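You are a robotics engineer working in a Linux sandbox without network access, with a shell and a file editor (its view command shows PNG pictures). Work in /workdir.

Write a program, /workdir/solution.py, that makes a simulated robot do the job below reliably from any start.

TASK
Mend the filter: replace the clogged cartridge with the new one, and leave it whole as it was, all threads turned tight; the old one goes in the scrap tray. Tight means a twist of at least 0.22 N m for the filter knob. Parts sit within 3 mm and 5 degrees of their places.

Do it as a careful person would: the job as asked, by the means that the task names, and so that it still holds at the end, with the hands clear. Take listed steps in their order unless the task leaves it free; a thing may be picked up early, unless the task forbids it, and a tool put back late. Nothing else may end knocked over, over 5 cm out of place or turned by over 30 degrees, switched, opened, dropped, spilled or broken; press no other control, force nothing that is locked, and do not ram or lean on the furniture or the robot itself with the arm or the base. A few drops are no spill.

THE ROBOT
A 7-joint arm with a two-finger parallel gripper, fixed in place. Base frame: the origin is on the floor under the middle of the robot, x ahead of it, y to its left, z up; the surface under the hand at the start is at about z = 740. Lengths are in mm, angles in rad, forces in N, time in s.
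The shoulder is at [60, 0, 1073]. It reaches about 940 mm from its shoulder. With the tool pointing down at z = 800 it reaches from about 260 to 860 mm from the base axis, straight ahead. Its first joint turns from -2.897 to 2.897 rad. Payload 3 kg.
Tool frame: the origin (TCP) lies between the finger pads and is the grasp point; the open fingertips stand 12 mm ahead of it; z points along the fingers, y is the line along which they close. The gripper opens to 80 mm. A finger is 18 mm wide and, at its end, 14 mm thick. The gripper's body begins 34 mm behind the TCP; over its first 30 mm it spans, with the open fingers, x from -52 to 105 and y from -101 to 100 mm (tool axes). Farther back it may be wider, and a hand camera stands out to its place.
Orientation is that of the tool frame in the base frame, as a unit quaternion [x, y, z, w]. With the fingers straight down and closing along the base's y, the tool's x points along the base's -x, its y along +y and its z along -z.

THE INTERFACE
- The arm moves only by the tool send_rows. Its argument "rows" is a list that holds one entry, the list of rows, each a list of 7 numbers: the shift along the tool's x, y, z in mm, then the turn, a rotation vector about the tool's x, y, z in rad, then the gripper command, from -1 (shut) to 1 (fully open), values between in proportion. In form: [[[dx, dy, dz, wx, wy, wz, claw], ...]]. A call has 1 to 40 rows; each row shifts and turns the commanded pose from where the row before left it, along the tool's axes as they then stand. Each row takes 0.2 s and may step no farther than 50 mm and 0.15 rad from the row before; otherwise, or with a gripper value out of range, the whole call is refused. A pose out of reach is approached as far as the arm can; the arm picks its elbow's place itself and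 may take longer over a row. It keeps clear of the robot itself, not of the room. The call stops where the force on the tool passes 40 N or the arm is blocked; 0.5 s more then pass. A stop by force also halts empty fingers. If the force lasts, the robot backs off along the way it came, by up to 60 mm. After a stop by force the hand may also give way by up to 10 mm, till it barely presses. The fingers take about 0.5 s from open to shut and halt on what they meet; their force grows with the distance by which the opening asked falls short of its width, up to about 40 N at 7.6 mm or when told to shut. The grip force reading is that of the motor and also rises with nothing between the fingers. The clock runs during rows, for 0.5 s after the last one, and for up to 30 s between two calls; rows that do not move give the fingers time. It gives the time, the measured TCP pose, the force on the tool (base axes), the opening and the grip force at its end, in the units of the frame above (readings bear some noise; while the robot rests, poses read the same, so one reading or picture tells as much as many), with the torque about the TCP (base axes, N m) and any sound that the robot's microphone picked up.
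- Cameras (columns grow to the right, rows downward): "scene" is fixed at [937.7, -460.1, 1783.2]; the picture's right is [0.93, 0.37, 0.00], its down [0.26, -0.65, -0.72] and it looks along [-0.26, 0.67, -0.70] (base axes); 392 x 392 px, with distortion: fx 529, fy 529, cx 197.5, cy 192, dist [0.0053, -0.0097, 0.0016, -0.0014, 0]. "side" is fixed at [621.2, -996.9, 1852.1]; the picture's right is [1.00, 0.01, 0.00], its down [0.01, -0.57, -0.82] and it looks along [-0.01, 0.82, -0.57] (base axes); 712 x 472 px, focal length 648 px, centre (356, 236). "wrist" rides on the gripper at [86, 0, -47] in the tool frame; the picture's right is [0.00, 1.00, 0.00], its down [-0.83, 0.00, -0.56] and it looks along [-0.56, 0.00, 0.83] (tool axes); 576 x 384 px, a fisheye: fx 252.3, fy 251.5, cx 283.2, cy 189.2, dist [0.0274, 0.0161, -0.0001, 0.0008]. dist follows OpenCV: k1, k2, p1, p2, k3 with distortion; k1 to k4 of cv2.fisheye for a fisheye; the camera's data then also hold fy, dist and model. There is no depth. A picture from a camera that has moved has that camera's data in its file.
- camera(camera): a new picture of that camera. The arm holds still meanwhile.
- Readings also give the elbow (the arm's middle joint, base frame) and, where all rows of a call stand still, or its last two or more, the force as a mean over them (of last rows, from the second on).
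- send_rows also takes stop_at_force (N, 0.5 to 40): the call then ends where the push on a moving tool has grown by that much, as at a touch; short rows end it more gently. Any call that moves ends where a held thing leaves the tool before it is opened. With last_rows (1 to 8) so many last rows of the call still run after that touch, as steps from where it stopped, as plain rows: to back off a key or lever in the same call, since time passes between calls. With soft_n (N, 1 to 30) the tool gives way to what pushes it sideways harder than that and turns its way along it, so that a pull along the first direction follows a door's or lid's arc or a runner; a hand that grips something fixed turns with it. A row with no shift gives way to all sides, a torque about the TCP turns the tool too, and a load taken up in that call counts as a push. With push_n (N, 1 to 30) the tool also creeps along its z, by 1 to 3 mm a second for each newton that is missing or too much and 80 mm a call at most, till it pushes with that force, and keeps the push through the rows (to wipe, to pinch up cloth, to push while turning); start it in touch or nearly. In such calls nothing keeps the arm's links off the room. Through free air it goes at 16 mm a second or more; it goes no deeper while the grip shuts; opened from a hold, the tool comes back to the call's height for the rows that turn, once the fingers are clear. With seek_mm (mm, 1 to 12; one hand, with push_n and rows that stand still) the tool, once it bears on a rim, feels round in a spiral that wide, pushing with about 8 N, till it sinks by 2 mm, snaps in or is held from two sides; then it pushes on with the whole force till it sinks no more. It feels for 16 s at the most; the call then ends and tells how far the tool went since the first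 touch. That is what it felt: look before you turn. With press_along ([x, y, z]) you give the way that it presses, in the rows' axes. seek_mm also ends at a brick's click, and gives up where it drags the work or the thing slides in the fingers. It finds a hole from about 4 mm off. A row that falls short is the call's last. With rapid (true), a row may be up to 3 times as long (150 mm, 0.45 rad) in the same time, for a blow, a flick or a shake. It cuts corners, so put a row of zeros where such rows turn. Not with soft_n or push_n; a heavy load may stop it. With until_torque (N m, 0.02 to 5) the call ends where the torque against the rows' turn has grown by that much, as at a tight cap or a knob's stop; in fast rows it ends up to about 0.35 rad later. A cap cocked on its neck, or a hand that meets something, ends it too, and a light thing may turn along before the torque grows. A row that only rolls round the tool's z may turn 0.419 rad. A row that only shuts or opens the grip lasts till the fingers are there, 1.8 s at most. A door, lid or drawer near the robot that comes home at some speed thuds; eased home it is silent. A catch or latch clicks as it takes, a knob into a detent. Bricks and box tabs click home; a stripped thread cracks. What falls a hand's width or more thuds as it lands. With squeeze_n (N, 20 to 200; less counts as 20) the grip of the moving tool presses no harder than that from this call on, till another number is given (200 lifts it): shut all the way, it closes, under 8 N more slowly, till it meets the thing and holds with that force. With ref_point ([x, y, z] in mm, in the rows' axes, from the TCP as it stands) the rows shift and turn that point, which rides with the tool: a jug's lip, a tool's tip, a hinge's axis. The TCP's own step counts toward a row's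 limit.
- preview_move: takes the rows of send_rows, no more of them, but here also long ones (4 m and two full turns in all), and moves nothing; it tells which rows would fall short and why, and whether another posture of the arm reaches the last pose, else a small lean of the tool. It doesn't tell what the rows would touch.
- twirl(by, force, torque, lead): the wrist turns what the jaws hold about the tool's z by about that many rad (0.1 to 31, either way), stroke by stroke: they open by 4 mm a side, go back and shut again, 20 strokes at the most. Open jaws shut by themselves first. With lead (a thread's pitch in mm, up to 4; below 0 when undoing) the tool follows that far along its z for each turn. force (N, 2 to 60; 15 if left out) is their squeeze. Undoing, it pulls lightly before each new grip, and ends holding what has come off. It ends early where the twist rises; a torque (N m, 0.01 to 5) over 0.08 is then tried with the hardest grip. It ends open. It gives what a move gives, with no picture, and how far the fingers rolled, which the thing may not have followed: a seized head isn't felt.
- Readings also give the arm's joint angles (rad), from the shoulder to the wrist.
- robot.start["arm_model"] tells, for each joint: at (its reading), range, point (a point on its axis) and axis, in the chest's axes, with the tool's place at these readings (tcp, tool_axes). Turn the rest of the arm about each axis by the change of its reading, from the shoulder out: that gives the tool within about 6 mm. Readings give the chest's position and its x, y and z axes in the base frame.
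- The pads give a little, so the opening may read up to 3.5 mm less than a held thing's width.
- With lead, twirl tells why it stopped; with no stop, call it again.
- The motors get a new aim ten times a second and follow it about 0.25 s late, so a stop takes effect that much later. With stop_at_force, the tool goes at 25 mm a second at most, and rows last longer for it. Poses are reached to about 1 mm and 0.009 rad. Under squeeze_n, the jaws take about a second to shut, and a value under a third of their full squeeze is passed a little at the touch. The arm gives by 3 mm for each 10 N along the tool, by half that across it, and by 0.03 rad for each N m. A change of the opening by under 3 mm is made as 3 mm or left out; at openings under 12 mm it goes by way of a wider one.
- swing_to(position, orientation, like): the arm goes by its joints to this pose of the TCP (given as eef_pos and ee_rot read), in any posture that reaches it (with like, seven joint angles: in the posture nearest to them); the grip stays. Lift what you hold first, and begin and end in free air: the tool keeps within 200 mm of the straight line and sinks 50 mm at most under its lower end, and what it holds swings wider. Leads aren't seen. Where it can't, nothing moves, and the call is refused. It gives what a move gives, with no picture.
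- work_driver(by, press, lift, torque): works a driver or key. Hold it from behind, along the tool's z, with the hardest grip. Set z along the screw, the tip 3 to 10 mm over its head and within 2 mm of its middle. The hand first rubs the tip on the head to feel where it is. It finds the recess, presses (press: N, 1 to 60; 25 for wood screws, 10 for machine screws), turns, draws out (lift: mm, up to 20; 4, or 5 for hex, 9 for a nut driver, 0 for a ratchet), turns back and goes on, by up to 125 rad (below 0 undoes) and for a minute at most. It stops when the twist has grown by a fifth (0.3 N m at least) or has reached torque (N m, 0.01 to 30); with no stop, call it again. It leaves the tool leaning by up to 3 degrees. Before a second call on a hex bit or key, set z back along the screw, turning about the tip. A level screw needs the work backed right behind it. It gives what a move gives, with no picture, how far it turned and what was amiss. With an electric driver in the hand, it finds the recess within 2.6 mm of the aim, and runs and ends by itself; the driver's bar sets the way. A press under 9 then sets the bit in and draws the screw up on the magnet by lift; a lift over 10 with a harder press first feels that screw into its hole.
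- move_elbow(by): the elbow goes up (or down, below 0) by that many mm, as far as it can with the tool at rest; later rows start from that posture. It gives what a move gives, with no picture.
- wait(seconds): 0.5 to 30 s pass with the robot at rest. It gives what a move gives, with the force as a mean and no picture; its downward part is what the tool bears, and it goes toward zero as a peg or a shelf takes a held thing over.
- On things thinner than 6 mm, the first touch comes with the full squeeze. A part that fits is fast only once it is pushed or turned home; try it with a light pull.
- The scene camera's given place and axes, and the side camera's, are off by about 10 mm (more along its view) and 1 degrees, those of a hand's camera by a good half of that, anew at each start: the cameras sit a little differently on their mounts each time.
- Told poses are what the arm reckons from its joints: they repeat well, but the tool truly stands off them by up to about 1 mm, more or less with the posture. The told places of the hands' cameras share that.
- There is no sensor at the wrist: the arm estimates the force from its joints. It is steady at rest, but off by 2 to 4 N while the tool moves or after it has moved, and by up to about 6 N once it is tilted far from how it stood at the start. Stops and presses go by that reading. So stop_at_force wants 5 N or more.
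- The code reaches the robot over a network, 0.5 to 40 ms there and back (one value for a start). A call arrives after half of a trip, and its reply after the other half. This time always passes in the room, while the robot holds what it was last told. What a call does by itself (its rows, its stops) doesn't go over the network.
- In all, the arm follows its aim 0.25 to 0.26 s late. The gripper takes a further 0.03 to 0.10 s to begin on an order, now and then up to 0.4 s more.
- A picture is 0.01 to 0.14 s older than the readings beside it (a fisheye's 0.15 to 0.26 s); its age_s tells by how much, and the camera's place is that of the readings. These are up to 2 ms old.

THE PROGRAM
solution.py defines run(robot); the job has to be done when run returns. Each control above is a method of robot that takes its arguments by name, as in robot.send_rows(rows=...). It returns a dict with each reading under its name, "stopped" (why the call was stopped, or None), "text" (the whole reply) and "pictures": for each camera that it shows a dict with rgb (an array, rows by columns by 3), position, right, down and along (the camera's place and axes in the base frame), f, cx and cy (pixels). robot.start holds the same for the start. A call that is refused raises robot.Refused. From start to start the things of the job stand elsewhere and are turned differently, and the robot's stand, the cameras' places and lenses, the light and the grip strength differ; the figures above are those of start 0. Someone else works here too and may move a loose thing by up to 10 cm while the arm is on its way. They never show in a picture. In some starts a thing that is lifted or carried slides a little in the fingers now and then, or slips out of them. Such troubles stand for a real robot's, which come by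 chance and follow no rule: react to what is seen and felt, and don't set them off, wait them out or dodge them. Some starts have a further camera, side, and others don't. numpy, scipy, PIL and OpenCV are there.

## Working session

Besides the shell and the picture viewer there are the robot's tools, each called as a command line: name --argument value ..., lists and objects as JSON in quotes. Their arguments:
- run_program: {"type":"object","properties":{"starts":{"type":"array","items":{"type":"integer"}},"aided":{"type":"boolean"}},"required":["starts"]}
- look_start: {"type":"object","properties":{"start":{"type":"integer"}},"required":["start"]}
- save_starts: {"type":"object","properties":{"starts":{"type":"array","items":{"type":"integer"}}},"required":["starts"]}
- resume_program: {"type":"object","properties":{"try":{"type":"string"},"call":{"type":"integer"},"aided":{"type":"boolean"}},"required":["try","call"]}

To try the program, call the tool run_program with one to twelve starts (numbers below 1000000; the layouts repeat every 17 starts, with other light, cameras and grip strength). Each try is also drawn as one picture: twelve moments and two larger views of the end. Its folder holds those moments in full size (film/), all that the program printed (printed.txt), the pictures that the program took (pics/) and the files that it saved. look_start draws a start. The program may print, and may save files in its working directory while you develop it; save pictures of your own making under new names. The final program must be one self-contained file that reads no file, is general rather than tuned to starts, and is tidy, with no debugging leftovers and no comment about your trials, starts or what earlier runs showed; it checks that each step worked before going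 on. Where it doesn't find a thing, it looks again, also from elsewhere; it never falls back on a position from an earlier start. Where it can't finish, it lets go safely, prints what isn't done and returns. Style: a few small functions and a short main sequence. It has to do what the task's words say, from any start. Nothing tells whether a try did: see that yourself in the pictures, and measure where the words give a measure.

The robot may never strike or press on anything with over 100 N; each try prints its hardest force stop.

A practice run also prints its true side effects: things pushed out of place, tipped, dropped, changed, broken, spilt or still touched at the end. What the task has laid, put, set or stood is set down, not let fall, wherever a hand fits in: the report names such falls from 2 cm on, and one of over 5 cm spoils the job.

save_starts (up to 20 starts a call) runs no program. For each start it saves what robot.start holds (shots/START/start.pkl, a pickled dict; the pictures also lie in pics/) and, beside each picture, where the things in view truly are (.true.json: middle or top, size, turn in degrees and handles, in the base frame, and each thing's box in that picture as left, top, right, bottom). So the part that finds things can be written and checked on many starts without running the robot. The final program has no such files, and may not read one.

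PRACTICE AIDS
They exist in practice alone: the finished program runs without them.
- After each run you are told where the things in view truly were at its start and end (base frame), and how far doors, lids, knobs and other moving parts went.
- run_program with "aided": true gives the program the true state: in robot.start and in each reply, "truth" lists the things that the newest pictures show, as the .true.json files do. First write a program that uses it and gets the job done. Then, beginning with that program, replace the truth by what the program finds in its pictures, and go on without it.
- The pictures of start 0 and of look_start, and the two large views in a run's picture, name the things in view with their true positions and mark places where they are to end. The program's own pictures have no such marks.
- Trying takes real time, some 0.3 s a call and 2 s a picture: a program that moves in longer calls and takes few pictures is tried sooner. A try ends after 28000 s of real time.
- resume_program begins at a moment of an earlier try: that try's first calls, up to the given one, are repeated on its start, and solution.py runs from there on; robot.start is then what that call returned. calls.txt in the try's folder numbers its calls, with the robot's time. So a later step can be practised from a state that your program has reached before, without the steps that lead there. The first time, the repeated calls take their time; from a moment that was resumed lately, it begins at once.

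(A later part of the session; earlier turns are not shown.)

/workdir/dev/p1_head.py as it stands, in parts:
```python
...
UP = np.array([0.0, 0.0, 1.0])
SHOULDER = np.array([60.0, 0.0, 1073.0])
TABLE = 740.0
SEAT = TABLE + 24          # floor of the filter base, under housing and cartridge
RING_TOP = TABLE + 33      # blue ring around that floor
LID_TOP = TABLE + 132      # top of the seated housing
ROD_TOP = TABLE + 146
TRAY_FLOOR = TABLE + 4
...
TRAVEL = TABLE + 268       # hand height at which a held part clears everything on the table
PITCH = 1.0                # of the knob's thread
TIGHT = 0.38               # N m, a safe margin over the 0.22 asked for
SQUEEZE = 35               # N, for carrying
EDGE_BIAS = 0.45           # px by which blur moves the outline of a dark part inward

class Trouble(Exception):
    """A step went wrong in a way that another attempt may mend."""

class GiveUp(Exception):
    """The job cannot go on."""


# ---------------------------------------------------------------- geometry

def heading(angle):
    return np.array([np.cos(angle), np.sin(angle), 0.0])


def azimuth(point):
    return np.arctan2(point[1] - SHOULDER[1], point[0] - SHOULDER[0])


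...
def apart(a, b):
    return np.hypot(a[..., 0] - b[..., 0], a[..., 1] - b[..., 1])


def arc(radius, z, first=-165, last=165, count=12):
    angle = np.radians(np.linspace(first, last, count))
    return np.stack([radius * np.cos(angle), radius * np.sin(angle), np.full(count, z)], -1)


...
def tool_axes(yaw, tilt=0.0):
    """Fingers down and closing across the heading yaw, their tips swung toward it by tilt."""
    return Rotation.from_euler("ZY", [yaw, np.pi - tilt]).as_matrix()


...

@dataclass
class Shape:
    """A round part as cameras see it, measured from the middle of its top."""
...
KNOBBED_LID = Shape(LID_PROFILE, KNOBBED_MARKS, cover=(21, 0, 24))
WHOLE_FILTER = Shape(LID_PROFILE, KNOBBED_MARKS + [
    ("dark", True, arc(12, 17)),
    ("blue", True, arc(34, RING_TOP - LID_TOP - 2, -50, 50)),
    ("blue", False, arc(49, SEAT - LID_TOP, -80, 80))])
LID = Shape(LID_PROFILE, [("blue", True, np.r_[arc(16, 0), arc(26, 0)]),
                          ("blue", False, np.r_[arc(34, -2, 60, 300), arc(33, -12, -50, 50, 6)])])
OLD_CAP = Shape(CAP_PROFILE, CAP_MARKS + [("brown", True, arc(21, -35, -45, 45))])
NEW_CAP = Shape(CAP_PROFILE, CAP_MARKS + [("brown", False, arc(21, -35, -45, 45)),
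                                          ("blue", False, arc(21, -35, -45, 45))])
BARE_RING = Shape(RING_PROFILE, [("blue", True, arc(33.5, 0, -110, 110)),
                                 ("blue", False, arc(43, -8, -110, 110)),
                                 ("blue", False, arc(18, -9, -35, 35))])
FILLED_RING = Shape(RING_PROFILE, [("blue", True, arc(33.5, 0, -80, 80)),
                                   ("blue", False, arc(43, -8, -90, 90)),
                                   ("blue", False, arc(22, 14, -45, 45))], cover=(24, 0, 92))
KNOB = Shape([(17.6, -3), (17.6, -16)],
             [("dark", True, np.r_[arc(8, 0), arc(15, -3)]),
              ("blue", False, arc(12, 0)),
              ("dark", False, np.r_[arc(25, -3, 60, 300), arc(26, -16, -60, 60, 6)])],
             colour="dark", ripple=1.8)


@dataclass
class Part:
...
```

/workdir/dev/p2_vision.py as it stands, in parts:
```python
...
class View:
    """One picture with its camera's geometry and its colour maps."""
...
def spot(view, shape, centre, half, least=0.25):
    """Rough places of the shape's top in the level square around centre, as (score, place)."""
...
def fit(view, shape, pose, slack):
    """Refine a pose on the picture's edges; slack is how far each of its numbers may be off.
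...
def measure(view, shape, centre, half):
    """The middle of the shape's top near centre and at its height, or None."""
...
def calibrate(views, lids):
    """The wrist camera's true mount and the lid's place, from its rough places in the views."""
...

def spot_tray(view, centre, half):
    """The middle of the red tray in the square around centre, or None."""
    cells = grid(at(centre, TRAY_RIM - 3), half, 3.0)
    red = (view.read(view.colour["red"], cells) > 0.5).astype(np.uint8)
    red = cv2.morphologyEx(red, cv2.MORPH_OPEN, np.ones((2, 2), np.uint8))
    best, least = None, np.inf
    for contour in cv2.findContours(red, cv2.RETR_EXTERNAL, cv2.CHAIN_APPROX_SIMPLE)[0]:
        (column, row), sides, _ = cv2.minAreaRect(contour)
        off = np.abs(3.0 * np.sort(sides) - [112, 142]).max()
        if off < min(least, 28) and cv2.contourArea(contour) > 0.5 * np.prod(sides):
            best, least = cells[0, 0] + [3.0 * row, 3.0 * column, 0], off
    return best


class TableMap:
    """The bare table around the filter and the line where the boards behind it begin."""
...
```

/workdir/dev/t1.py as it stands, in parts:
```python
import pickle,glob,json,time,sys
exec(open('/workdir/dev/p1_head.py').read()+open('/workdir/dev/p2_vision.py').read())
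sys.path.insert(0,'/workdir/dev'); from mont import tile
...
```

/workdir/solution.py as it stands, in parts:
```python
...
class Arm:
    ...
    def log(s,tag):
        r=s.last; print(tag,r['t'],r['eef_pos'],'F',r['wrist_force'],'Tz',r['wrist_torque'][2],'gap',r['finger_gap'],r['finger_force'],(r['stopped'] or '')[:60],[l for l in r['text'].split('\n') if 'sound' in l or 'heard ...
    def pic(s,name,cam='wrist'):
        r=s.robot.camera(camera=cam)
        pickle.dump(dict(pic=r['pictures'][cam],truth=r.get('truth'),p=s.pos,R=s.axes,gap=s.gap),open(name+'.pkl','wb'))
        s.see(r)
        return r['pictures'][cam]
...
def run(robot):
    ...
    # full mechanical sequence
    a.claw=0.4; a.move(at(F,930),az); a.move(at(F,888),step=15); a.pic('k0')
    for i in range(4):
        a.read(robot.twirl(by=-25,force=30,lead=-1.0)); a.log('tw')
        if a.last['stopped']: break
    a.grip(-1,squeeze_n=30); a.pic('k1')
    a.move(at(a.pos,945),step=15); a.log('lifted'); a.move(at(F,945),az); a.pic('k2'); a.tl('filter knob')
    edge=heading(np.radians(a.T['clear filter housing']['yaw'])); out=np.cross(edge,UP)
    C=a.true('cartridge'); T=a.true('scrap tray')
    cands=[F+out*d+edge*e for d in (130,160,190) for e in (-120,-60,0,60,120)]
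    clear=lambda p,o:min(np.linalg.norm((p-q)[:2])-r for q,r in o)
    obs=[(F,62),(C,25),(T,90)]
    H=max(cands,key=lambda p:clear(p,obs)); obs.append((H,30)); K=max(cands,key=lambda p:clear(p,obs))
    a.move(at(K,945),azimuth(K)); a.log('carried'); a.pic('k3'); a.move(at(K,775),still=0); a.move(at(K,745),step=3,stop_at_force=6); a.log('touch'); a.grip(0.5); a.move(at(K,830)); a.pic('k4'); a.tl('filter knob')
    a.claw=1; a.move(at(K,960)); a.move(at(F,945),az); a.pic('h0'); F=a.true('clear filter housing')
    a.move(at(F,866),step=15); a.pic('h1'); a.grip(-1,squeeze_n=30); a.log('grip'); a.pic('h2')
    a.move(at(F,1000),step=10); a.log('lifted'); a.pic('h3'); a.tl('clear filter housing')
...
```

View /workdir/dev/v.png

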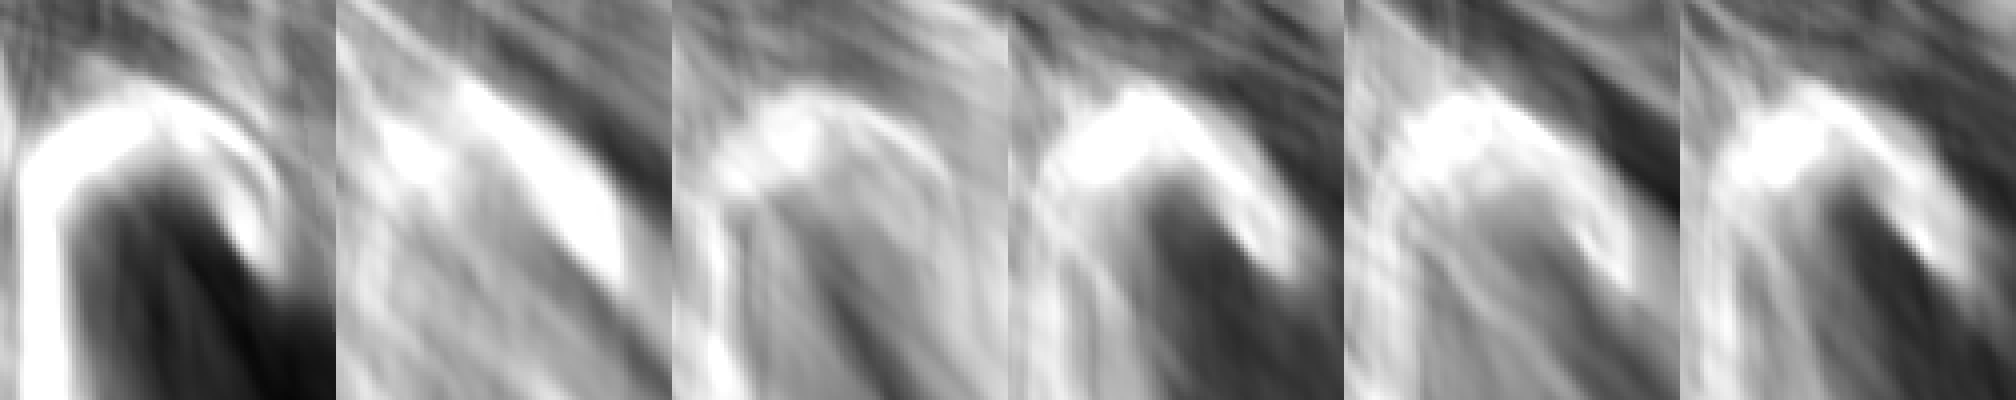

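```bash
cd /workdir; python - <<'EOF'
v=open('dev/p2_vision.py').read()
v=v.replace('''def spot_tray(''','''def spout_heading(views, axis):
    """The direction from the filter's axis in which all views show the edges of the spout."""
    headings = np.array([heading(angle) for angle in np.radians(np.arange(0, 360, 2))])
    points = at(axis, TABLE) + headings[:, None] * SPOUT[:, :1] + UP * SPOUT[:, 1:]
    edges = 0
    for view in views:
        slope = ndimage.gaussian_gradient_magnitude(np.log(view.rgb.sum(-1) + 10), 1.0)
        edges += np.log(view.read(cv2.GaussianBlur(slope, (0, 0), 1.0), points, 0.01) + 0.005)
    return headings[edges.mean(1).argmax()]


def spot_tray(''')
open('dev/p2_vision.py','w').write(v)
p=open('dev/p1_head.py').read()
p=p[:p.index('@dataclass\nclass Part')]+'''SPOUT = np.array([(47, 78), (58, 94), (72, 100), (86, 94), (96, 80), (99, 68)], float)  # radius, z


@dataclass(eq=False)
class Part:
    """A part to be handled, and where its top was last seen."""
    name: str
    shape: Shape
    width: float
    height: float
    depth: float               # of the grasp point under its top
    home: float                # height of its top when it is set on the filter
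    top: np.ndarray = None


@dataclass
class Pose:
    """A pose of the hand; see tool_axes."""
    pos: np.ndarray
    yaw: float
    tilt: float = 0.0

    def at(self, z):
        return Pose(at(self.pos, z), self.yaw, self.tilt)


@dataclass
class Hold:
    """A part in the hand: its top in tool axes, and the hand's tilt at which it is upright."""
    part: Part
    offset: np.ndarray
    tilt: float


'''
p=p.replace('colour="dark", ripple=1.8)\n\n\nSPOUT','colour="dark", ripple=1.8)\nSPOUT')
open('dev/p1_head.py','w').write(p)
EOF
cat > dev/p3_arm.py <<'EOF'

# ---------------------------------------------------------------- moving

class Arm:
    """Moves the hand, keeps its latest readings, and notices when a held part is lost."""

    def __init__(self, robot):
        self.robot = robot
        self.claw = 1.0
        self.hold = None
        self.mount = np.zeros(6)
        self.read(robot.start)

    def read(self, reply):
        self.pos = np.array(reply["eef_pos"], float)
        self.axes = Rotation.from_quat(reply["ee_rot"]).as_matrix()
        self.gap, self.stopped = reply["finger_gap"], reply["stopped"] or ""
        self.push, self.twist = reply["wrist_force"][2], reply["wrist_torque"][2]
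        yaw = np.arctan2(-self.axes[0, 1], self.axes[1, 1])
        wound = azimuth(self.pos) - reply["joint angles"][6]
        self.yaw = yaw + 2 * np.pi * np.round((wound - yaw) / (2 * np.pi))
        self.tilt = np.arctan2(self.axes[:, 2] @ heading(yaw), -self.axes[2, 2])
        if self.hold and (self.gap < self.hold.part.width - 9 or "left the tool" in self.stopped):
            part = self.hold.part
            part.top, self.hold = at(self.held_top(), part.top[2]), None
            raise Trouble(f"the {part.name} slipped out of the fingers")

    def pose(self):
        return Pose(self.pos, self.yaw, self.tilt)

    def held_top(self):
        return self.pos + self.axes @ self.hold.offset

    def send(self, rows, **options):
        for first in range(0, len(rows), 40):
            batch = [[*map(float, row), self.claw] for row in rows[first:first + 40]]
            self.read(self.robot.send_rows(rows=[batch], **options))
            if self.stopped:
                break

    def rows_to(self, pose, step):
        shift, yaw, tilt = pose.pos - self.pos, pose.yaw - self.yaw, pose.tilt - self.tilt
        count = int(np.ceil(max(np.linalg.norm(shift) / step, np.hypot(yaw, tilt) / 0.11, 1)))
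        rows, axes = [], self.axes
        for share in np.arange(1, count + 1) / count:
            after = tool_axes(self.yaw + share * yaw, self.tilt + share * tilt)
            rows.append([*(shift @ axes / count), *Rotation.from_matrix(axes.T @ after).as_rotvec()])
            axes = after
        return rows

    def move(self, pose, step=30, within=3.0):
        """Go straight to a pose in free air."""
        for _ in range(3):
            self.send(self.rows_to(pose, step) + [STILL])
            error = np.linalg.norm(pose.pos - self.pos)
            error += 60 * np.hypot(pose.yaw - self.yaw, pose.tilt - self.tilt)
            if error < within or self.stopped:
                break
        if error > 8:
            raise Trouble(f"the arm fell short of a pose ({self.stopped or 'no stop'})")

    def rise(self, z=TRAVEL):
        if self.pos[2] < z - 3:
            self.move(self.pose().at(z), step=15 if self.hold else 30, within=6)

    def travel(self, pose, within=3.0):
        """Go to a pose by way of the height that clears everything."""
        self.rise()
        over = pose.at(max(pose.pos[2], TRAVEL))
        if apart(self.pos, over.pos) > 3 or abs(self.yaw - pose.yaw) + abs(self.tilt - pose.tilt) > 0.05:
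            self.move(over, within=6)
        self.move(pose, step=20, within=within)

    def lower(self, pose, lowest, expected=None):
        """Go down under pose to the height lowest or to a touch, and tell whether it touched.
        A touch that comes higher than expected only counts once it repeats."""
        before = np.inf
        for _ in range(5):
            self.send(self.rows_to(pose.at(lowest), 3), stop_at_force=TOUCH)
            if not self.stopped:
                return False
            if before - self.pos[2] < 1 or expected and self.pos[2] < expected + 2:
                break
            before = self.pos[2]
        return True

    def feel_in(self):
        """Feel round for the hole under a held part that bears on its rim."""
        self.send([STILL] * 4, push_n=8, seek_mm=5, press_along=list(-UP @ self.axes))

    def open(self, gap):
        self.hold, self.claw = None, min(gap / 40 - 1, 1.0)
        self.send([STILL] * 2)

    def shut(self, squeeze):
        self.claw = -1.0
        self.send([STILL] * 2, squeeze_n=squeeze)

    def twirl(self, **options):
        self.read(self.robot.twirl(force=30, **options))

    def look(self, camera="wrist"):
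        reply = self.robot.camera(camera=camera)
        self.read(reply)
        return View(reply["pictures"][camera], self.mount if camera == "wrist" else np.zeros(6))


def hand_points(gap):
    """Points on the fingers, the gripper's body and the wrist, in tool axes."""
    fingers = [(x, side * (gap / 2 + out), z) for x in (-9, 9) for side in (-1, 1)
               for out, z in ((0, 12), (14, 12), (22, -8), (34, -26))]
    body = [(x, y, z) for x in np.linspace(-52, 105, 9) for y in np.linspace(-101, 101, 11)
            for z in (-34, -64)]
    return np.r_[fingers, body, arc(70, -130), arc(100, -207)]


def reach_margin(pos, axes):
    """How far the wrist is inside the arm's reach."""
    wrist = pos - 207 * axes[:, 2] - SHOULDER
    along = wrist @ axes[:, 2]
    across = np.linalg.norm(wrist - along * axes[:, 2])
    return min(710 - np.hypot(across - 88, along), np.hypot(*wrist[:2]) - 240)


class Bench:
    """What is known of the work place."""

    def __init__(self, arm):
        self.arm = arm
        self.knob = Part("knob", KNOB, 37, 22, 6, ROD_TOP + 14)
        self.housing = Part("housing", LID, 58, 108, 6, LID_TOP)
        self.old = Part("clogged cartridge", OLD_CAP, 44, 98, 3, SEAT + 98)
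        self.new = Part("new cartridge", NEW_CAP, 44, 98, 3, SEAT + 98)
        self.stack = [self.old, self.housing, self.knob]
        self.axis = self.spout = self.table = self.tray = None

    def filter_looks(self):
        """The shape by which the filter is known as it now is, and that shape's height."""
        return [(BARE_RING, RING_TOP), (FILLED_RING, RING_TOP), (LID, LID_TOP),
                (KNOBBED_LID, LID_TOP)][len(self.stack)]

    def loose_parts(self):
        return [part for part in (self.knob, self.housing, self.old, self.new)
                if part.top is not None and part not in self.stack]

    def obstacles(self, handled):
        """Upright cylinders (x, y, top, radius) around all that the hand must not meet."""
        posts = [(*at(self.axis, RING_TOP), 62), (*at(self.axis, ROD_TOP), 4)]
        posts += [(*at(self.axis + r * self.spout, TABLE + z + 7), 9) for r, z in SPOUT]
        if handled not in self.stack:
            posts += [(*at(self.axis, part.home), part.width / 2) for part in self.stack]
        posts += [(*part.top, part.width / 2) for part in self.loose_parts() if part is not handled]
        return np.array(posts)

    def plan(self, part, top, offset, tilts):
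        """The most comfortable pose of the hand that has the tool's point offset at top."""
        posts, hand = self.obstacles(part), hand_points(part.width + PLAY)
        best, least = None, np.inf
        for turn in np.radians(np.arange(-100, 196, 10)):
            for tilt in tilts:
                yaw = azimuth(top) + turn
                axes = tool_axes(yaw, tilt)
                pos = top - axes @ offset
                points = pos + hand @ axes.T
                gaps = np.maximum(apart(points[:, None], posts) - posts[:, 3],
                                  points[:, 2:] - posts[:, 2])
                room = min(gaps.min(), self.table.wall - (points @ self.table.behind).max(),
                           points[:, 2].min() - TABLE + 10,
                           reach_margin(pos, axes) + 10, reach_margin(at(pos, TRAVEL), axes) + 10)
                cost = max(18 - room, 0) / 8 + abs(tilt) * (3 if tilt > 0 else 2) + abs(turn) / 8
                if room > 4 and cost < least:
                    best, least = Pose(pos, yaw, tilt), cost
        if best is None:
            raise Trouble(f"there is no room for the hand with the {part.name}")
        return best

    def viewpoint(self, point, z):
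        """An upright pose at height z from which the wrist camera sees point."""
        pos = at(point, z)
        pos -= heading(azimuth(pos)) * (apart(pos, SHOULDER) - np.clip(apart(pos, SHOULDER), 330, 775))
        if self.table:
            pos -= self.table.behind * max(pos @ self.table.behind - self.table.wall + 130, 0)
        return Pose(pos, azimuth(point))

    def free_spot(self, part):
        """A place on the bare table, well away from everything, to stand a part on."""
        cells, room = self.table.cells, self.table.room
        room = np.minimum(room, np.minimum(apart(cells, self.axis) - 62, apart(cells, self.tray) - 90))
        for other in self.loose_parts():
            if other is not part:
                room = np.minimum(room, apart(cells, other.top) - other.width / 2)
        room = np.minimum(room, self.table.wall - cells @ self.table.behind - 60)
        room[np.abs(apart(cells, SHOULDER) - 540) > 200] = 0
        worth = np.minimum(room, 125) - apart(cells, self.axis) / 10
        return cells.reshape(-1, 3)[worth.argmax()]

EOF
cat > dev/p4_job.py <<'EOF'

# ---------------------------------------------------------------- finding

def fixed_views(arm):
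    return [arm.look(camera) for camera in ("scene", "side") if camera in arm.robot.start["pictures"]]


def filter_guesses(arm):
    """Places where the filter may be: first from the fixed cameras, then all round the robot."""
    found = [guess for view in fixed_views(arm)
             for guess in spot(view, WHOLE_FILTER, at(SHOULDER, LID_TOP), 950)]
    yield from (place for _, place in sorted(found, key=lambda guess: -guess[0])[:3])
    for angle in azimuth(arm.pos) + np.array([0, -0.5, -1, -1.5, 0.5, 1]):
        yield at(SHOULDER + 680 * heading(angle), LID_TOP)


def overview(bench, place):
    """A picture of the table around place, from high up."""
    bench.arm.travel(bench.viewpoint(place - 170 * heading(azimuth(place)), TABLE + 390))
    return bench.arm.look()


def calibrate_on_lid(bench, lid):
    """Look at the lid from several poses to learn where the wrist camera truly is."""
    arm, yaw = bench.arm, azimuth(lid)
    views, lids = [], []
    for back, left, height, turn in ((0, 0, 128, 0), (0, 0, 48, 0), (60, 0, 58, 0), (20, 60, 68, 0),
                                     (20, -60, 68, 0), (0, 0, 68, -1.4), (0, 0, 68, 1.6),
                                     (0, 0, 68, 3.1)):
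        pos = at(lid, LID_TOP + height) - back * heading(yaw) + left * heading(yaw + np.pi / 2)
        (arm.move if views else arm.travel)(Pose(pos, yaw + turn))
        views.append(arm.look())
        found = spot(views[-1], KNOBBED_LID, lid, 130, least=0.4)
        if not found or views[1:] and apart(found[0][1], lid) > 30:
            raise Trouble("the filter's lid is not where it was seen")
        lids.append(found[0][1])
        lid = lids[0]
    mount, axis, share = calibrate(views, lids)
    if share < 0.8:
        raise Trouble("the views of the lid do not agree")
    arm.mount, bench.axis, bench.spout = mount, axis, spout_heading(views, axis)


def survey(bench):
    """Find the filter, calibrate the wrist camera, and map the table with tray and cartridge."""
    bench.arm.open(80)
    for guess in filter_guesses(bench.arm):
        view = overview(bench, guess)
        found = spot(view, WHOLE_FILTER, guess, 290, least=0.35)
        if found:
            break
    else:
        raise Trouble("the filter is not to be seen")
    bench.table = TableMap(view, found[0][1])
    calibrate_on_lid(bench, found[0][1])
    view = overview(bench, bench.axis)
    bench.table = TableMap(view, bench.axis)
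    bench.tray = search(bench, "scrap tray", bench.axis, lambda v: spot_tray(v, bench.axis, 520), view)
    top = at(bench.axis, TABLE + bench.new.height)
    bench.new.top = search(bench, bench.new.name, top, lambda v: measure(v, NEW_CAP, top, 380), view)


def search(bench, name, centre, find, view=None):
    """What find gives for the view at hand, or else for views from over and around centre."""
    found = view and find(view)
    offsets = [0 * UP] + [170 * heading(azimuth(centre) + a) for a in (np.pi, 1.7, -1.7, 2.4, -2.4)]
    for offset in offsets:
        if found is not None:
            break
        bench.arm.travel(bench.viewpoint(centre + offset, TRAVEL + (40 if offset.any() else 0)))
        found = find(bench.arm.look())
    if found is None:
        raise Trouble(f"the {name} is not to be seen")
    return found


def find_filter(bench, view=None):
    shape, z = bench.filter_looks()
    bench.axis = search(bench, "filter", bench.axis,
                        lambda v: measure(v, shape, at(bench.axis, z), 130), view)
    for part in bench.stack:
        part.top = at(bench.axis, part.home)


def find_part(bench, part, view=None):
    """Note where the part's top now is."""
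    def find(view):
        for z in dict.fromkeys((part.top[2], TABLE + part.height, part.home)):
            top = measure(view, part.shape, at(part.top, z), 200)
            if top is not None:
                return top
        return None

    if part in bench.stack and (part is not bench.old):
        find_filter(bench, view)
    else:
        part.top = search(bench, part.name, part.top, find, view)


def check_hold(arm, view):
    """See how the held part sits in the fingers, since it may have slid."""
    hold, forward = arm.hold, heading(arm.yaw)
    if hold.part.shape is KNOB:
        return
    best, most = None, 0
    for slide, swing in [(0, 0)] + [(s, w) for s in (0, 4, 8) for w in (-0.15, 0, 0.15)]:
        lean = np.cross(forward, UP) * (arm.tilt - hold.tilt + swing)
        pose, share = fit(view, hold.part.shape, np.r_[arm.held_top() - slide * UP, lean[:2]],
                          (2, 2, 2, 0.05, 0.05))
        if share > most + 0.05:
            best, most = pose, share
        if most > 0.75:
            break
    if most < 0.5:
        raise Trouble(f"the {hold.part.name} sits badly in the fingers")
    hold.offset = (best[:3] - arm.pos) @ arm.axes * [1, 0, 1]
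    hold.tilt = arm.tilt - best[3:] @ np.cross(forward, UP)[:2]


# ---------------------------------------------------------------- handling

def approach(bench, part, tilts):
    """Bring the open fingers round a part, looking once more from just above it."""
    arm = bench.arm
    arm.open(part.width + PLAY)
    find_part(bench, part)
    for _ in range(4):
        aim = part.top
        pose = bench.plan(part, aim - part.depth * UP, 0 * UP, tilts)
        arm.travel(pose.at(aim[2] + 50), within=1.5)
        find_part(bench, part, arm.look())
        if np.linalg.norm(part.top - aim) < 8 and arm.pos[2] < aim[2] + 55:
            break
    else:
        raise Trouble(f"the {part.name} does not stay in view")
    pose.pos = part.top - part.depth * UP
    arm.move(pose.at(aim[2] + 28), within=0.7)
    if arm.lower(pose, pose.pos[2]):
        raise Trouble(f"the fingers met something beside the {part.name}")


def grasp(bench, part):
    arm = bench.arm
    arm.shut(SQUEEZE)
    if not part.width - 5 < arm.gap < part.width + 3:
        raise Trouble(f"the fingers missed the {part.name}")
    arm.hold = Hold(part, (part.top - arm.pos) @ arm.axes * [1, 0, 1], arm.tilt)
    if part in bench.stack:
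        bench.stack.remove(part)
    arm.rise()


def pick(bench, part):
    approach(bench, part, np.radians(np.arange(-50, 51, 5)))
    grasp(bench, part)


def carry(bench, top):
    """Take the held part over top and see how it is held; gives the picture from there."""
    arm = bench.arm
    arm.travel(bench.plan(arm.hold.part, top, arm.hold.offset, [arm.hold.tilt]).at(TRAVEL))
    view = arm.look()
    check_hold(arm, view)
    return view


def upright_over(arm, top):
    """The pose at the present yaw that has the held part upright with its top at top."""
    return Pose(top - tool_axes(arm.yaw, arm.hold.tilt) @ arm.hold.offset, arm.yaw, arm.hold.tilt)


def release(arm):
    part = arm.hold.part
    part.top = at(arm.held_top(), part.top[2])
    arm.open(part.width + PLAY)
    arm.move(arm.pose().at(arm.pos[2] + 45), step=15, within=6)


def stand(bench, floor):
    """Set the held part down on floor, over which it hangs, and let go."""
    arm, part = bench.arm, bench.arm.hold.part
    pose = upright_over(arm, floor + part.height * UP)
    arm.move(pose.at(pose.pos[2] + 35), step=20)
    if not arm.lower(pose, pose.pos[2] - 8, pose.pos[2]) or arm.pos[2] > pose.pos[2] + 12:
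        raise Trouble(f"the {part.name} did not come to rest where it should")
    part.top = floor + part.height * UP
    release(arm)


def park(bench):
    part = bench.arm.hold.part
    floor = bench.free_spot(part)
    carry(bench, floor + part.height * UP)
    stand(bench, floor)


def put_on_rod(bench):
    """Lower the held part over the rod as far as it goes by its weight, and let go."""
    arm, part = bench.arm, bench.arm.hold.part
    for _ in range(4):
        aim = bench.axis
        view = carry(bench, at(aim, part.home))
        if part is bench.knob:
            arm.move(arm.pose().at(LID_TOP + 65))
            view = arm.look()
        find_filter(bench, view)
        if apart(bench.axis, aim) < 8 and apart(arm.held_top(), aim) < 15:
            break
    else:
        raise Trouble("the filter does not stay in view")
    pose = upright_over(arm, at(bench.axis, part.home))
    arm.move(pose.at(pose.pos[2] + ROD_TOP + part.height + 10 - part.home), step=15, within=0.6)
    for _ in range(3):
        arm.lower(pose, pose.pos[2] - 6, pose.pos[2])
        if arm.pos[2] < pose.pos[2] + 3:
            break
        arm.feel_in()
        pose.pos = at(arm.pos, pose.pos[2])
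    else:
        raise Trouble(f"the {part.name} does not go down on the rod")
    part.top = at(bench.axis, part.home)
    bench.stack.append(part)
    release(arm)


def check_on_filter(bench, part):
    arm = bench.arm
    arm.travel(bench.viewpoint(bench.axis, LID_TOP + 65))
    view = arm.look()
    find_filter(bench, view)
    top = measure(view, part.shape, part.top, 20)
    if top is None or apart(top, bench.axis) > 3:
        bench.stack.remove(part)
        raise Trouble(f"the {part.name} does not sit in its place")


# ---------------------------------------------------------------- the job

def take_knob_off(bench):
    arm, knob = bench.arm, bench.knob
    if knob not in bench.stack:
        return
    knob.home = LID_TOP + knob.height
    approach(bench, knob, [0.0])
    for _ in range(4):
        arm.twirl(by=-25, lead=-PITCH)
        if "come off" in arm.stopped:
            break
    else:
        raise Trouble("the knob does not come off")
    knob.top, knob.home = arm.pos + knob.depth * UP, LID_TOP + knob.height + THREAD
    grasp(bench, knob)
    park(bench)


def take_housing_off(bench):
    pick(bench, bench.housing)
    park(bench)


def scrap_old_cartridge(bench):
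    pick(bench, bench.old)
    for _ in range(4):
        aim = bench.tray
        view = carry(bench, at(aim, TRAY_FLOOR + bench.old.height))
        bench.tray = search(bench, "scrap tray", aim, lambda v: spot_tray(v, aim, 300), view)
        if apart(bench.arm.held_top(), bench.tray) < 15:
            return stand(bench, at(bench.tray, TRAY_FLOOR))
    raise Trouble("the scrap tray does not stay in view")


def fit_new_cartridge(bench):
    pick(bench, bench.new)
    put_on_rod(bench)
    check_on_filter(bench, bench.new)


def put_housing_on(bench):
    pick(bench, bench.housing)
    put_on_rod(bench)
    check_on_filter(bench, bench.housing)


def put_knob_on(bench):
    pick(bench, bench.knob)
    put_on_rod(bench)


def screw_knob_down(bench):
    arm = bench.arm
    approach(bench, bench.knob, [0.0])
    for _ in range(4):
        arm.twirl(by=14, lead=PITCH, torque=0.15)
        if arm.stopped:
            break
    else:
        raise Trouble("the knob does not take the thread")
    bench.knob.home = LID_TOP + bench.knob.height


def tighten_knob(bench):
    """Turn the knob tight, bearing down on it so that the loose filter does not turn along."""
    arm = bench.arm
    approach(bench, bench.knob, [0.0])
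    start = arm.pose()
    for _ in range(14):
        if arm.yaw < start.yaw - 1.0:
            arm.move(start, within=1)
        arm.shut(200)
        arm.send([(0, 0, 2, 0, 0, 0)] * 5 + [(0, 0, 0, 0, 0, 0.03)] * 4 + [STILL] * 2)
        held = arm.twist
        arm.send([(0, 0, -5, 0, 0, 0)] * 2)
        arm.open(bench.knob.width + PLAY)
        if held - arm.twist > TIGHT:
            return arm.rise()
    raise Trouble("the knob does not get tight")


def free_hand(bench):
    """Put down whatever is held and take the open hand up out of the way."""
    arm = bench.arm
    if arm.hold:
        arm.rise()
        park(bench)
    arm.open(max(arm.gap, 60))
    arm.rise()


def persist(bench, step):
    """Do a step, afresh after each trouble; tells whether it got done."""
    for attempt in range(ATTEMPTS):
        try:
            if attempt:
                free_hand(bench)
            step(bench)
            return True
        except (Trouble, bench.arm.robot.Refused) as trouble:
            print(f"{step.__name__.replace('_', ' ')}: {trouble}")
    return False


def run(robot):
    bench = Bench(Arm(robot))
    steps = [survey, take_knob_off, take_housing_off, scrap_old_cartridge, fit_new_cartridge,
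             put_housing_on, put_knob_on, screw_knob_down, tighten_knob]
    while steps and persist(bench, steps[0]):
        steps.pop(0)
    persist(bench, free_hand)
    if steps:
        print("Not done:", ", ".join(step.__name__.replace("_", " ") for step in steps))
    else:
        print("The filter has its new cartridge and is closed tight; the old one is in the tray.")
EOF
python - <<'EOF'
p=open('/workdir/dev/p1_head.py').read()
p=p.replace('''TIGHT = 0.38 ''','''THREAD = 6.0               # how far the knob screws down
TIGHT = 0.38 ''')
p=p.replace('''EDGE_BIAS =''','''TOUCH = 7                  # N
PLAY = 22                  # by which the fingers open wider than a part
ATTEMPTS = 6
STILL = (0, 0, 0, 0, 0, 0)
EDGE_BIAS =''')
p=p.replace('''class GiveUp(Exception):
    """The job cannot go on."""


''','')
open('/workdir/dev/p1_head.py','w').write(p)
EOF
cat > dev/shim.py <<'EOF'


# ======== development shim ========
import pickle as _pk, traceback as _tb, time as _time, builtins as _bi
_log=open('log.txt','w')
def _w(*a):
    _bi.print(*a,file=_log); _log.flush()
def print(*a):
    _bi.print(*a); _w('PRINT',*a)
np.set_printoptions(precision=2,suppress=True,linewidth=200)
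_SH={'filter knob':'K','clear filter housing':'H','clogged cartridge':'O','cartridge':'N','scrap tray':'T'}
class _Proxy:
    def __init__(s,r): s.r=r; s.start=r.start; s.Refused=r.Refused; s.n=0; s.k=0
    def __getattr__(s,name):
        f=getattr(s.r,name)
        def g(**kw):
            s.n+=1
            try: r=f(**kw)
            except s.Refused as e: _w('REFUSED',name,e); raise
            o={k:v for k,v in kw.items() if k!='rows'}
            if 'rows' in kw: R=np.array(kw['rows'][0]); o=f"{len(R)}r {R[:,:3].sum(0).round(1)} c{R[-1,6]:.2f} {o or ''}"
            if name=='preview_move': _w('  #%d preview'%s.n,r['text']); return r
            extra=[l for l in r['text'].split('\n') if not l.startswith(('t:','eef_pos','ee_rot','wrist_','finger_','joint','elbow','chest','truth')) and l.strip() and name!='camera' and (r['stopped'] or '~~')[:20] not in l]
            _w('  #%d'%s.n,name[:4],o,'t%.1f'%r['t'],r['eef_pos'],'F',r['wrist_force'],'Tz',r['wrist_torque'][2],'gap',r['finger_gap'],'STOP '+r['stopped'][:150] if r['stopped'] else '',' | '.join(extra)[:300])
            if name=='camera':
                pic=r['pictures'][kw['camera']]
                _pk.dump(dict(pic=pic,truth=r.get('truth'),p=np.array(r['eef_pos']),R=Rotation.from_quat(r['ee_rot']).as_matrix(),gap=r['finger_gap'],mount=_B[0].arm.mount if _B else np.zeros(6)),open('c%03d.pkl'%s.n,'wb'))
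                if r.get('truth'): _w('     TRUE',' '.join('%s%s y%s t%s'%(_SH[t['name']],t['centre'],t.get('yaw'),t.get('tilt')) for t in r['truth'] if t['name'] in _SH and 'centre' in t))
            return r
        return g
_B=[]
def _short(x):
    if isinstance(x,(Part,)): return x.name
    if isinstance(x,Shape): return [k for k,v in globals().items() if v is x][0]
    if isinstance(x,(Bench,Arm,View,list)) or callable(x): return '.'
    if isinstance(x,np.ndarray) and x.size>8: return '[..]'
    if isinstance(x,Pose): return 'Pose(%s yaw-az %.0f tilt %.0f)'%(x.pos.round(1),np.degrees(x.yaw-azimuth(x.pos)),np.degrees(x.tilt))
    if isinstance(x,tuple): return '('+','.join(_short(y) for y in x)+')'
    return str(x)
def _wrap(f,enter=False,after=None):
    import functools
    @functools.wraps(f)
    def g(*a,**k):
        if enter: _w('>>',f.__name__,*[_short(x) for x in a])
        r=f(*a,**k)
        if not enter: _w('   =',f.__name__,*[_short(x) for x in a],'->',_short(r),after(*a) if after else '')
        return r
    return g
for _n in 'survey take_knob_off take_housing_off scrap_old_cartridge fit_new_cartridge put_housing_on put_knob_on screw_knob_down tighten_knob free_hand park put_on_rod stand grasp stand_up check_on_filter inspect'.split():
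    if _n in globals(): globals()[_n]=_wrap(globals()[_n],True)
for _n in 'measure calibrate spot_tray spout_heading measure_fallen'.split():
    if _n in globals(): globals()[_n]=_wrap(globals()[_n])
check_hold=_wrap(check_hold,after=lambda arm,*a:'offset %s tilt %.1f'%(arm.hold.offset,np.degrees(arm.hold.tilt)))
Bench.plan=_wrap(Bench.plan); Bench.free_spot=_wrap(Bench.free_spot)
_init=Bench.__init__
def _i(s,arm): _init(s,arm); _B.append(s)
Bench.__init__=_i
_run=run
def run(robot):
    t=_time.time()
    try: _run(_Proxy(robot))
    except Exception: _w(_tb.format_exc()); raise
    finally: _w('real %.0f s, cpu %.0f'%(_time.time()-t,_time.process_time()))
EOF
cat > dev/build.sh <<'EOF'
#!/bin/bash
cd /workdir/dev
cat p1_head.py p2_vision.py p3_arm.py p4_job.py > final.py
if [ "$1" = final ]; then cp final.py ../solution.py; else cat final.py shim.py $2 > ../solution.py; fi
python -c "compile(open('/workdir/solution.py').read(),'s','exec')"; wc -l final.py
EOF
chmod +x dev/build.sh; dev/build.sh
```

```text
948 final.py
```

run_program --starts '[0]' --aided true

```text
start 0: the program crashed; ended at 1 s after 2 calls; force stops 0; side effects: none; picture: runs/010_start0/film.png
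truly, at the start (base frame, mm): cartridge middle [816.0, 221.0, 789.0], turned -83.0 degrees; clear filter housing middle [704.0, 301.0, 818.0], turned -45.0 degrees; filter knob middle [704.0, 301.0, 883.0], turned -45.0 degrees; clogged cartridge middle [704.0, 301.0, 813.0], turned -45.0 degrees; scrap tray top [509.0, 391.0, 744.0], turned -55.0 degrees; scrap tray middle [509.0, 391.0, 752.0], turned -55.0 degrees
truly, at the end (base frame, mm): cartridge middle [816.0, 221.0, 789.0], turned -83.0 degrees; clear filter housing middle [704.0, 301.0, 818.0], turned -45.0 degrees; filter knob middle [704.0, 301.0, 883.0], turned -45.0 degrees; clogged cartridge middle [704.0, 301.0, 813.0], turned -45.0 degrees; scrap tray top [509.0, 391.0, 744.0], turned -55.0 degrees; scrap tray middle [509.0, 391.0, 752.0], turned -55.0 degrees
Traceback (most recent call last):
  File "solution.py", line 1009, in run
    try: _run(_Proxy(robot))
         ~~~~^^^^^^^^^^^^^^^
  File "solution.py", line 942, in run
    while steps and persist(bench, steps[0]):
                    ~~~~~~~^^^^^^^^^^^^^^^^^
  File "solution.py", line 931, in persist
    step(bench)
    ~~~~^^^^^^^
  File "solution.py", line 993, in g
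    r=f(*a,**k)
  File "solution.py", line 643, in survey
    for guess in filter_guesses(bench.arm):
                 ~~~~~~~~~~~~~~^^^^^^^^^^^
  File "solution.py", line 606, in filter_guesses
    found = [guess for view in fixed_views(arm)
                               ~~~~~~~~~~~^^^^^
  File "solution.py", line 601, in fixed_views
    return [arm.look(camera) for camera in ("scene", "side") if camera in arm.robot.start["pictures"]]
            ~~~~~~~~^^^^^^^^
  File "solution.py", line 503, in look
    reply = self.robot.camera(camera=camera)
  File "solution.py", line 972, in g
    _w('  #%d'%s.n,name[:4],o,'t%.1f'%r['t'],r['eef_pos'],'F',r['wrist_force'],'Tz',r['wrist_torque'][2],'gap',r['finger_gap'],'STOP '+r['stopped'][:150] if r['stopped'] else '',' | '.join(extra)[:300])
                                      ~^^^^^
KeyError: 't'
```

```bash
cd /workdir; python - <<'EOF'
p=open('dev/p3_arm.py').read()
p=p.replace('''        reply = self.robot.camera(camera=camera)
        self.read(reply)
        return View(reply["pictures"][camera], self.mount if camera == "wrist" else np.zeros(6))''','''        picture = self.robot.camera(camera=camera)["pictures"][camera]
        return View(picture, self.mount if camera == "wrist" else np.zeros(6))''')
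open('dev/p3_arm.py','w').write(p)
s=open('dev/shim.py').read()
s=s.replace('''            _w('  #%d'%s.n,name[:4],o,'t%.1f'%r['t']''','''            if name=='camera': _w('  #%d'%s.n,'camera',kw['camera'])
            else: s.last=r; _w('  #%d'%s.n,name[:4],o,'t%.1f'%r['t']''')
s=s.replace("p=np.array(r['eef_pos']),R=Rotation.from_quat(r['ee_rot']).as_matrix(),gap=r['finger_gap']","p=np.array(s.last['eef_pos']),R=Rotation.from_quat(s.last['ee_rot']).as_matrix(),gap=s.last['finger_gap']")
s=s.replace("s.n=0; s.k=0","s.n=0; s.last=r.start")
open('dev/shim.py','w').write(s)
EOF
dev/build.sh
```

```text
947 final.py
```

run_program --starts '[0]' --aided true

```text
start 0: the program ran to its end; ended at 693 s after 234 calls; force stops 0; side effects: none; picture: runs/011_start0/film.png
truly, at the start (base frame, mm): cartridge middle [816.0, 221.0, 789.0], turned -83.0 degrees; clear filter housing middle [704.0, 301.0, 818.0], turned -45.0 degrees; filter knob middle [704.0, 301.0, 883.0], turned -45.0 degrees; clogged cartridge middle [704.0, 301.0, 813.0], turned -45.0 degrees; scrap tray top [509.0, 391.0, 744.0], turned -55.0 degrees; scrap tray middle [509.0, 391.0, 752.0], turned -55.0 degrees
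truly, at the end (base frame, mm): cartridge middle [704.0, 299.0, 813.0], turned -122.0 degrees; clear filter housing middle [705.0, 299.0, 818.0], turned -51.0 degrees; filter knob middle [704.0, 300.0, 883.0], turned 106.0 degrees; clogged cartridge middle [511.0, 392.0, 793.0], turned -31.0 degrees; scrap tray top [509.0, 391.0, 744.0], turned -55.0 degrees; filter base middle [712.0, 294.0, 813.0], turned -49.0 degrees; scrap tray middle [509.0, 391.0, 752.0], turned -55.0 degrees; filter leaflet middle [961.0, 445.0, 873.0], turned -45.0 degrees; torch canister middle [905.0, 85.0, 775.0], turned -45.0 degrees; syrup caddy leaflet middle [722.0, 687.0, 873.0], turned 135.0 degrees
take housing off: the housing slipped out of the fingers
fit new cartridge: the new cartridge slipped out of the fingers
The filter has its new cartridge and is closed tight; the old one is in the tray.
```

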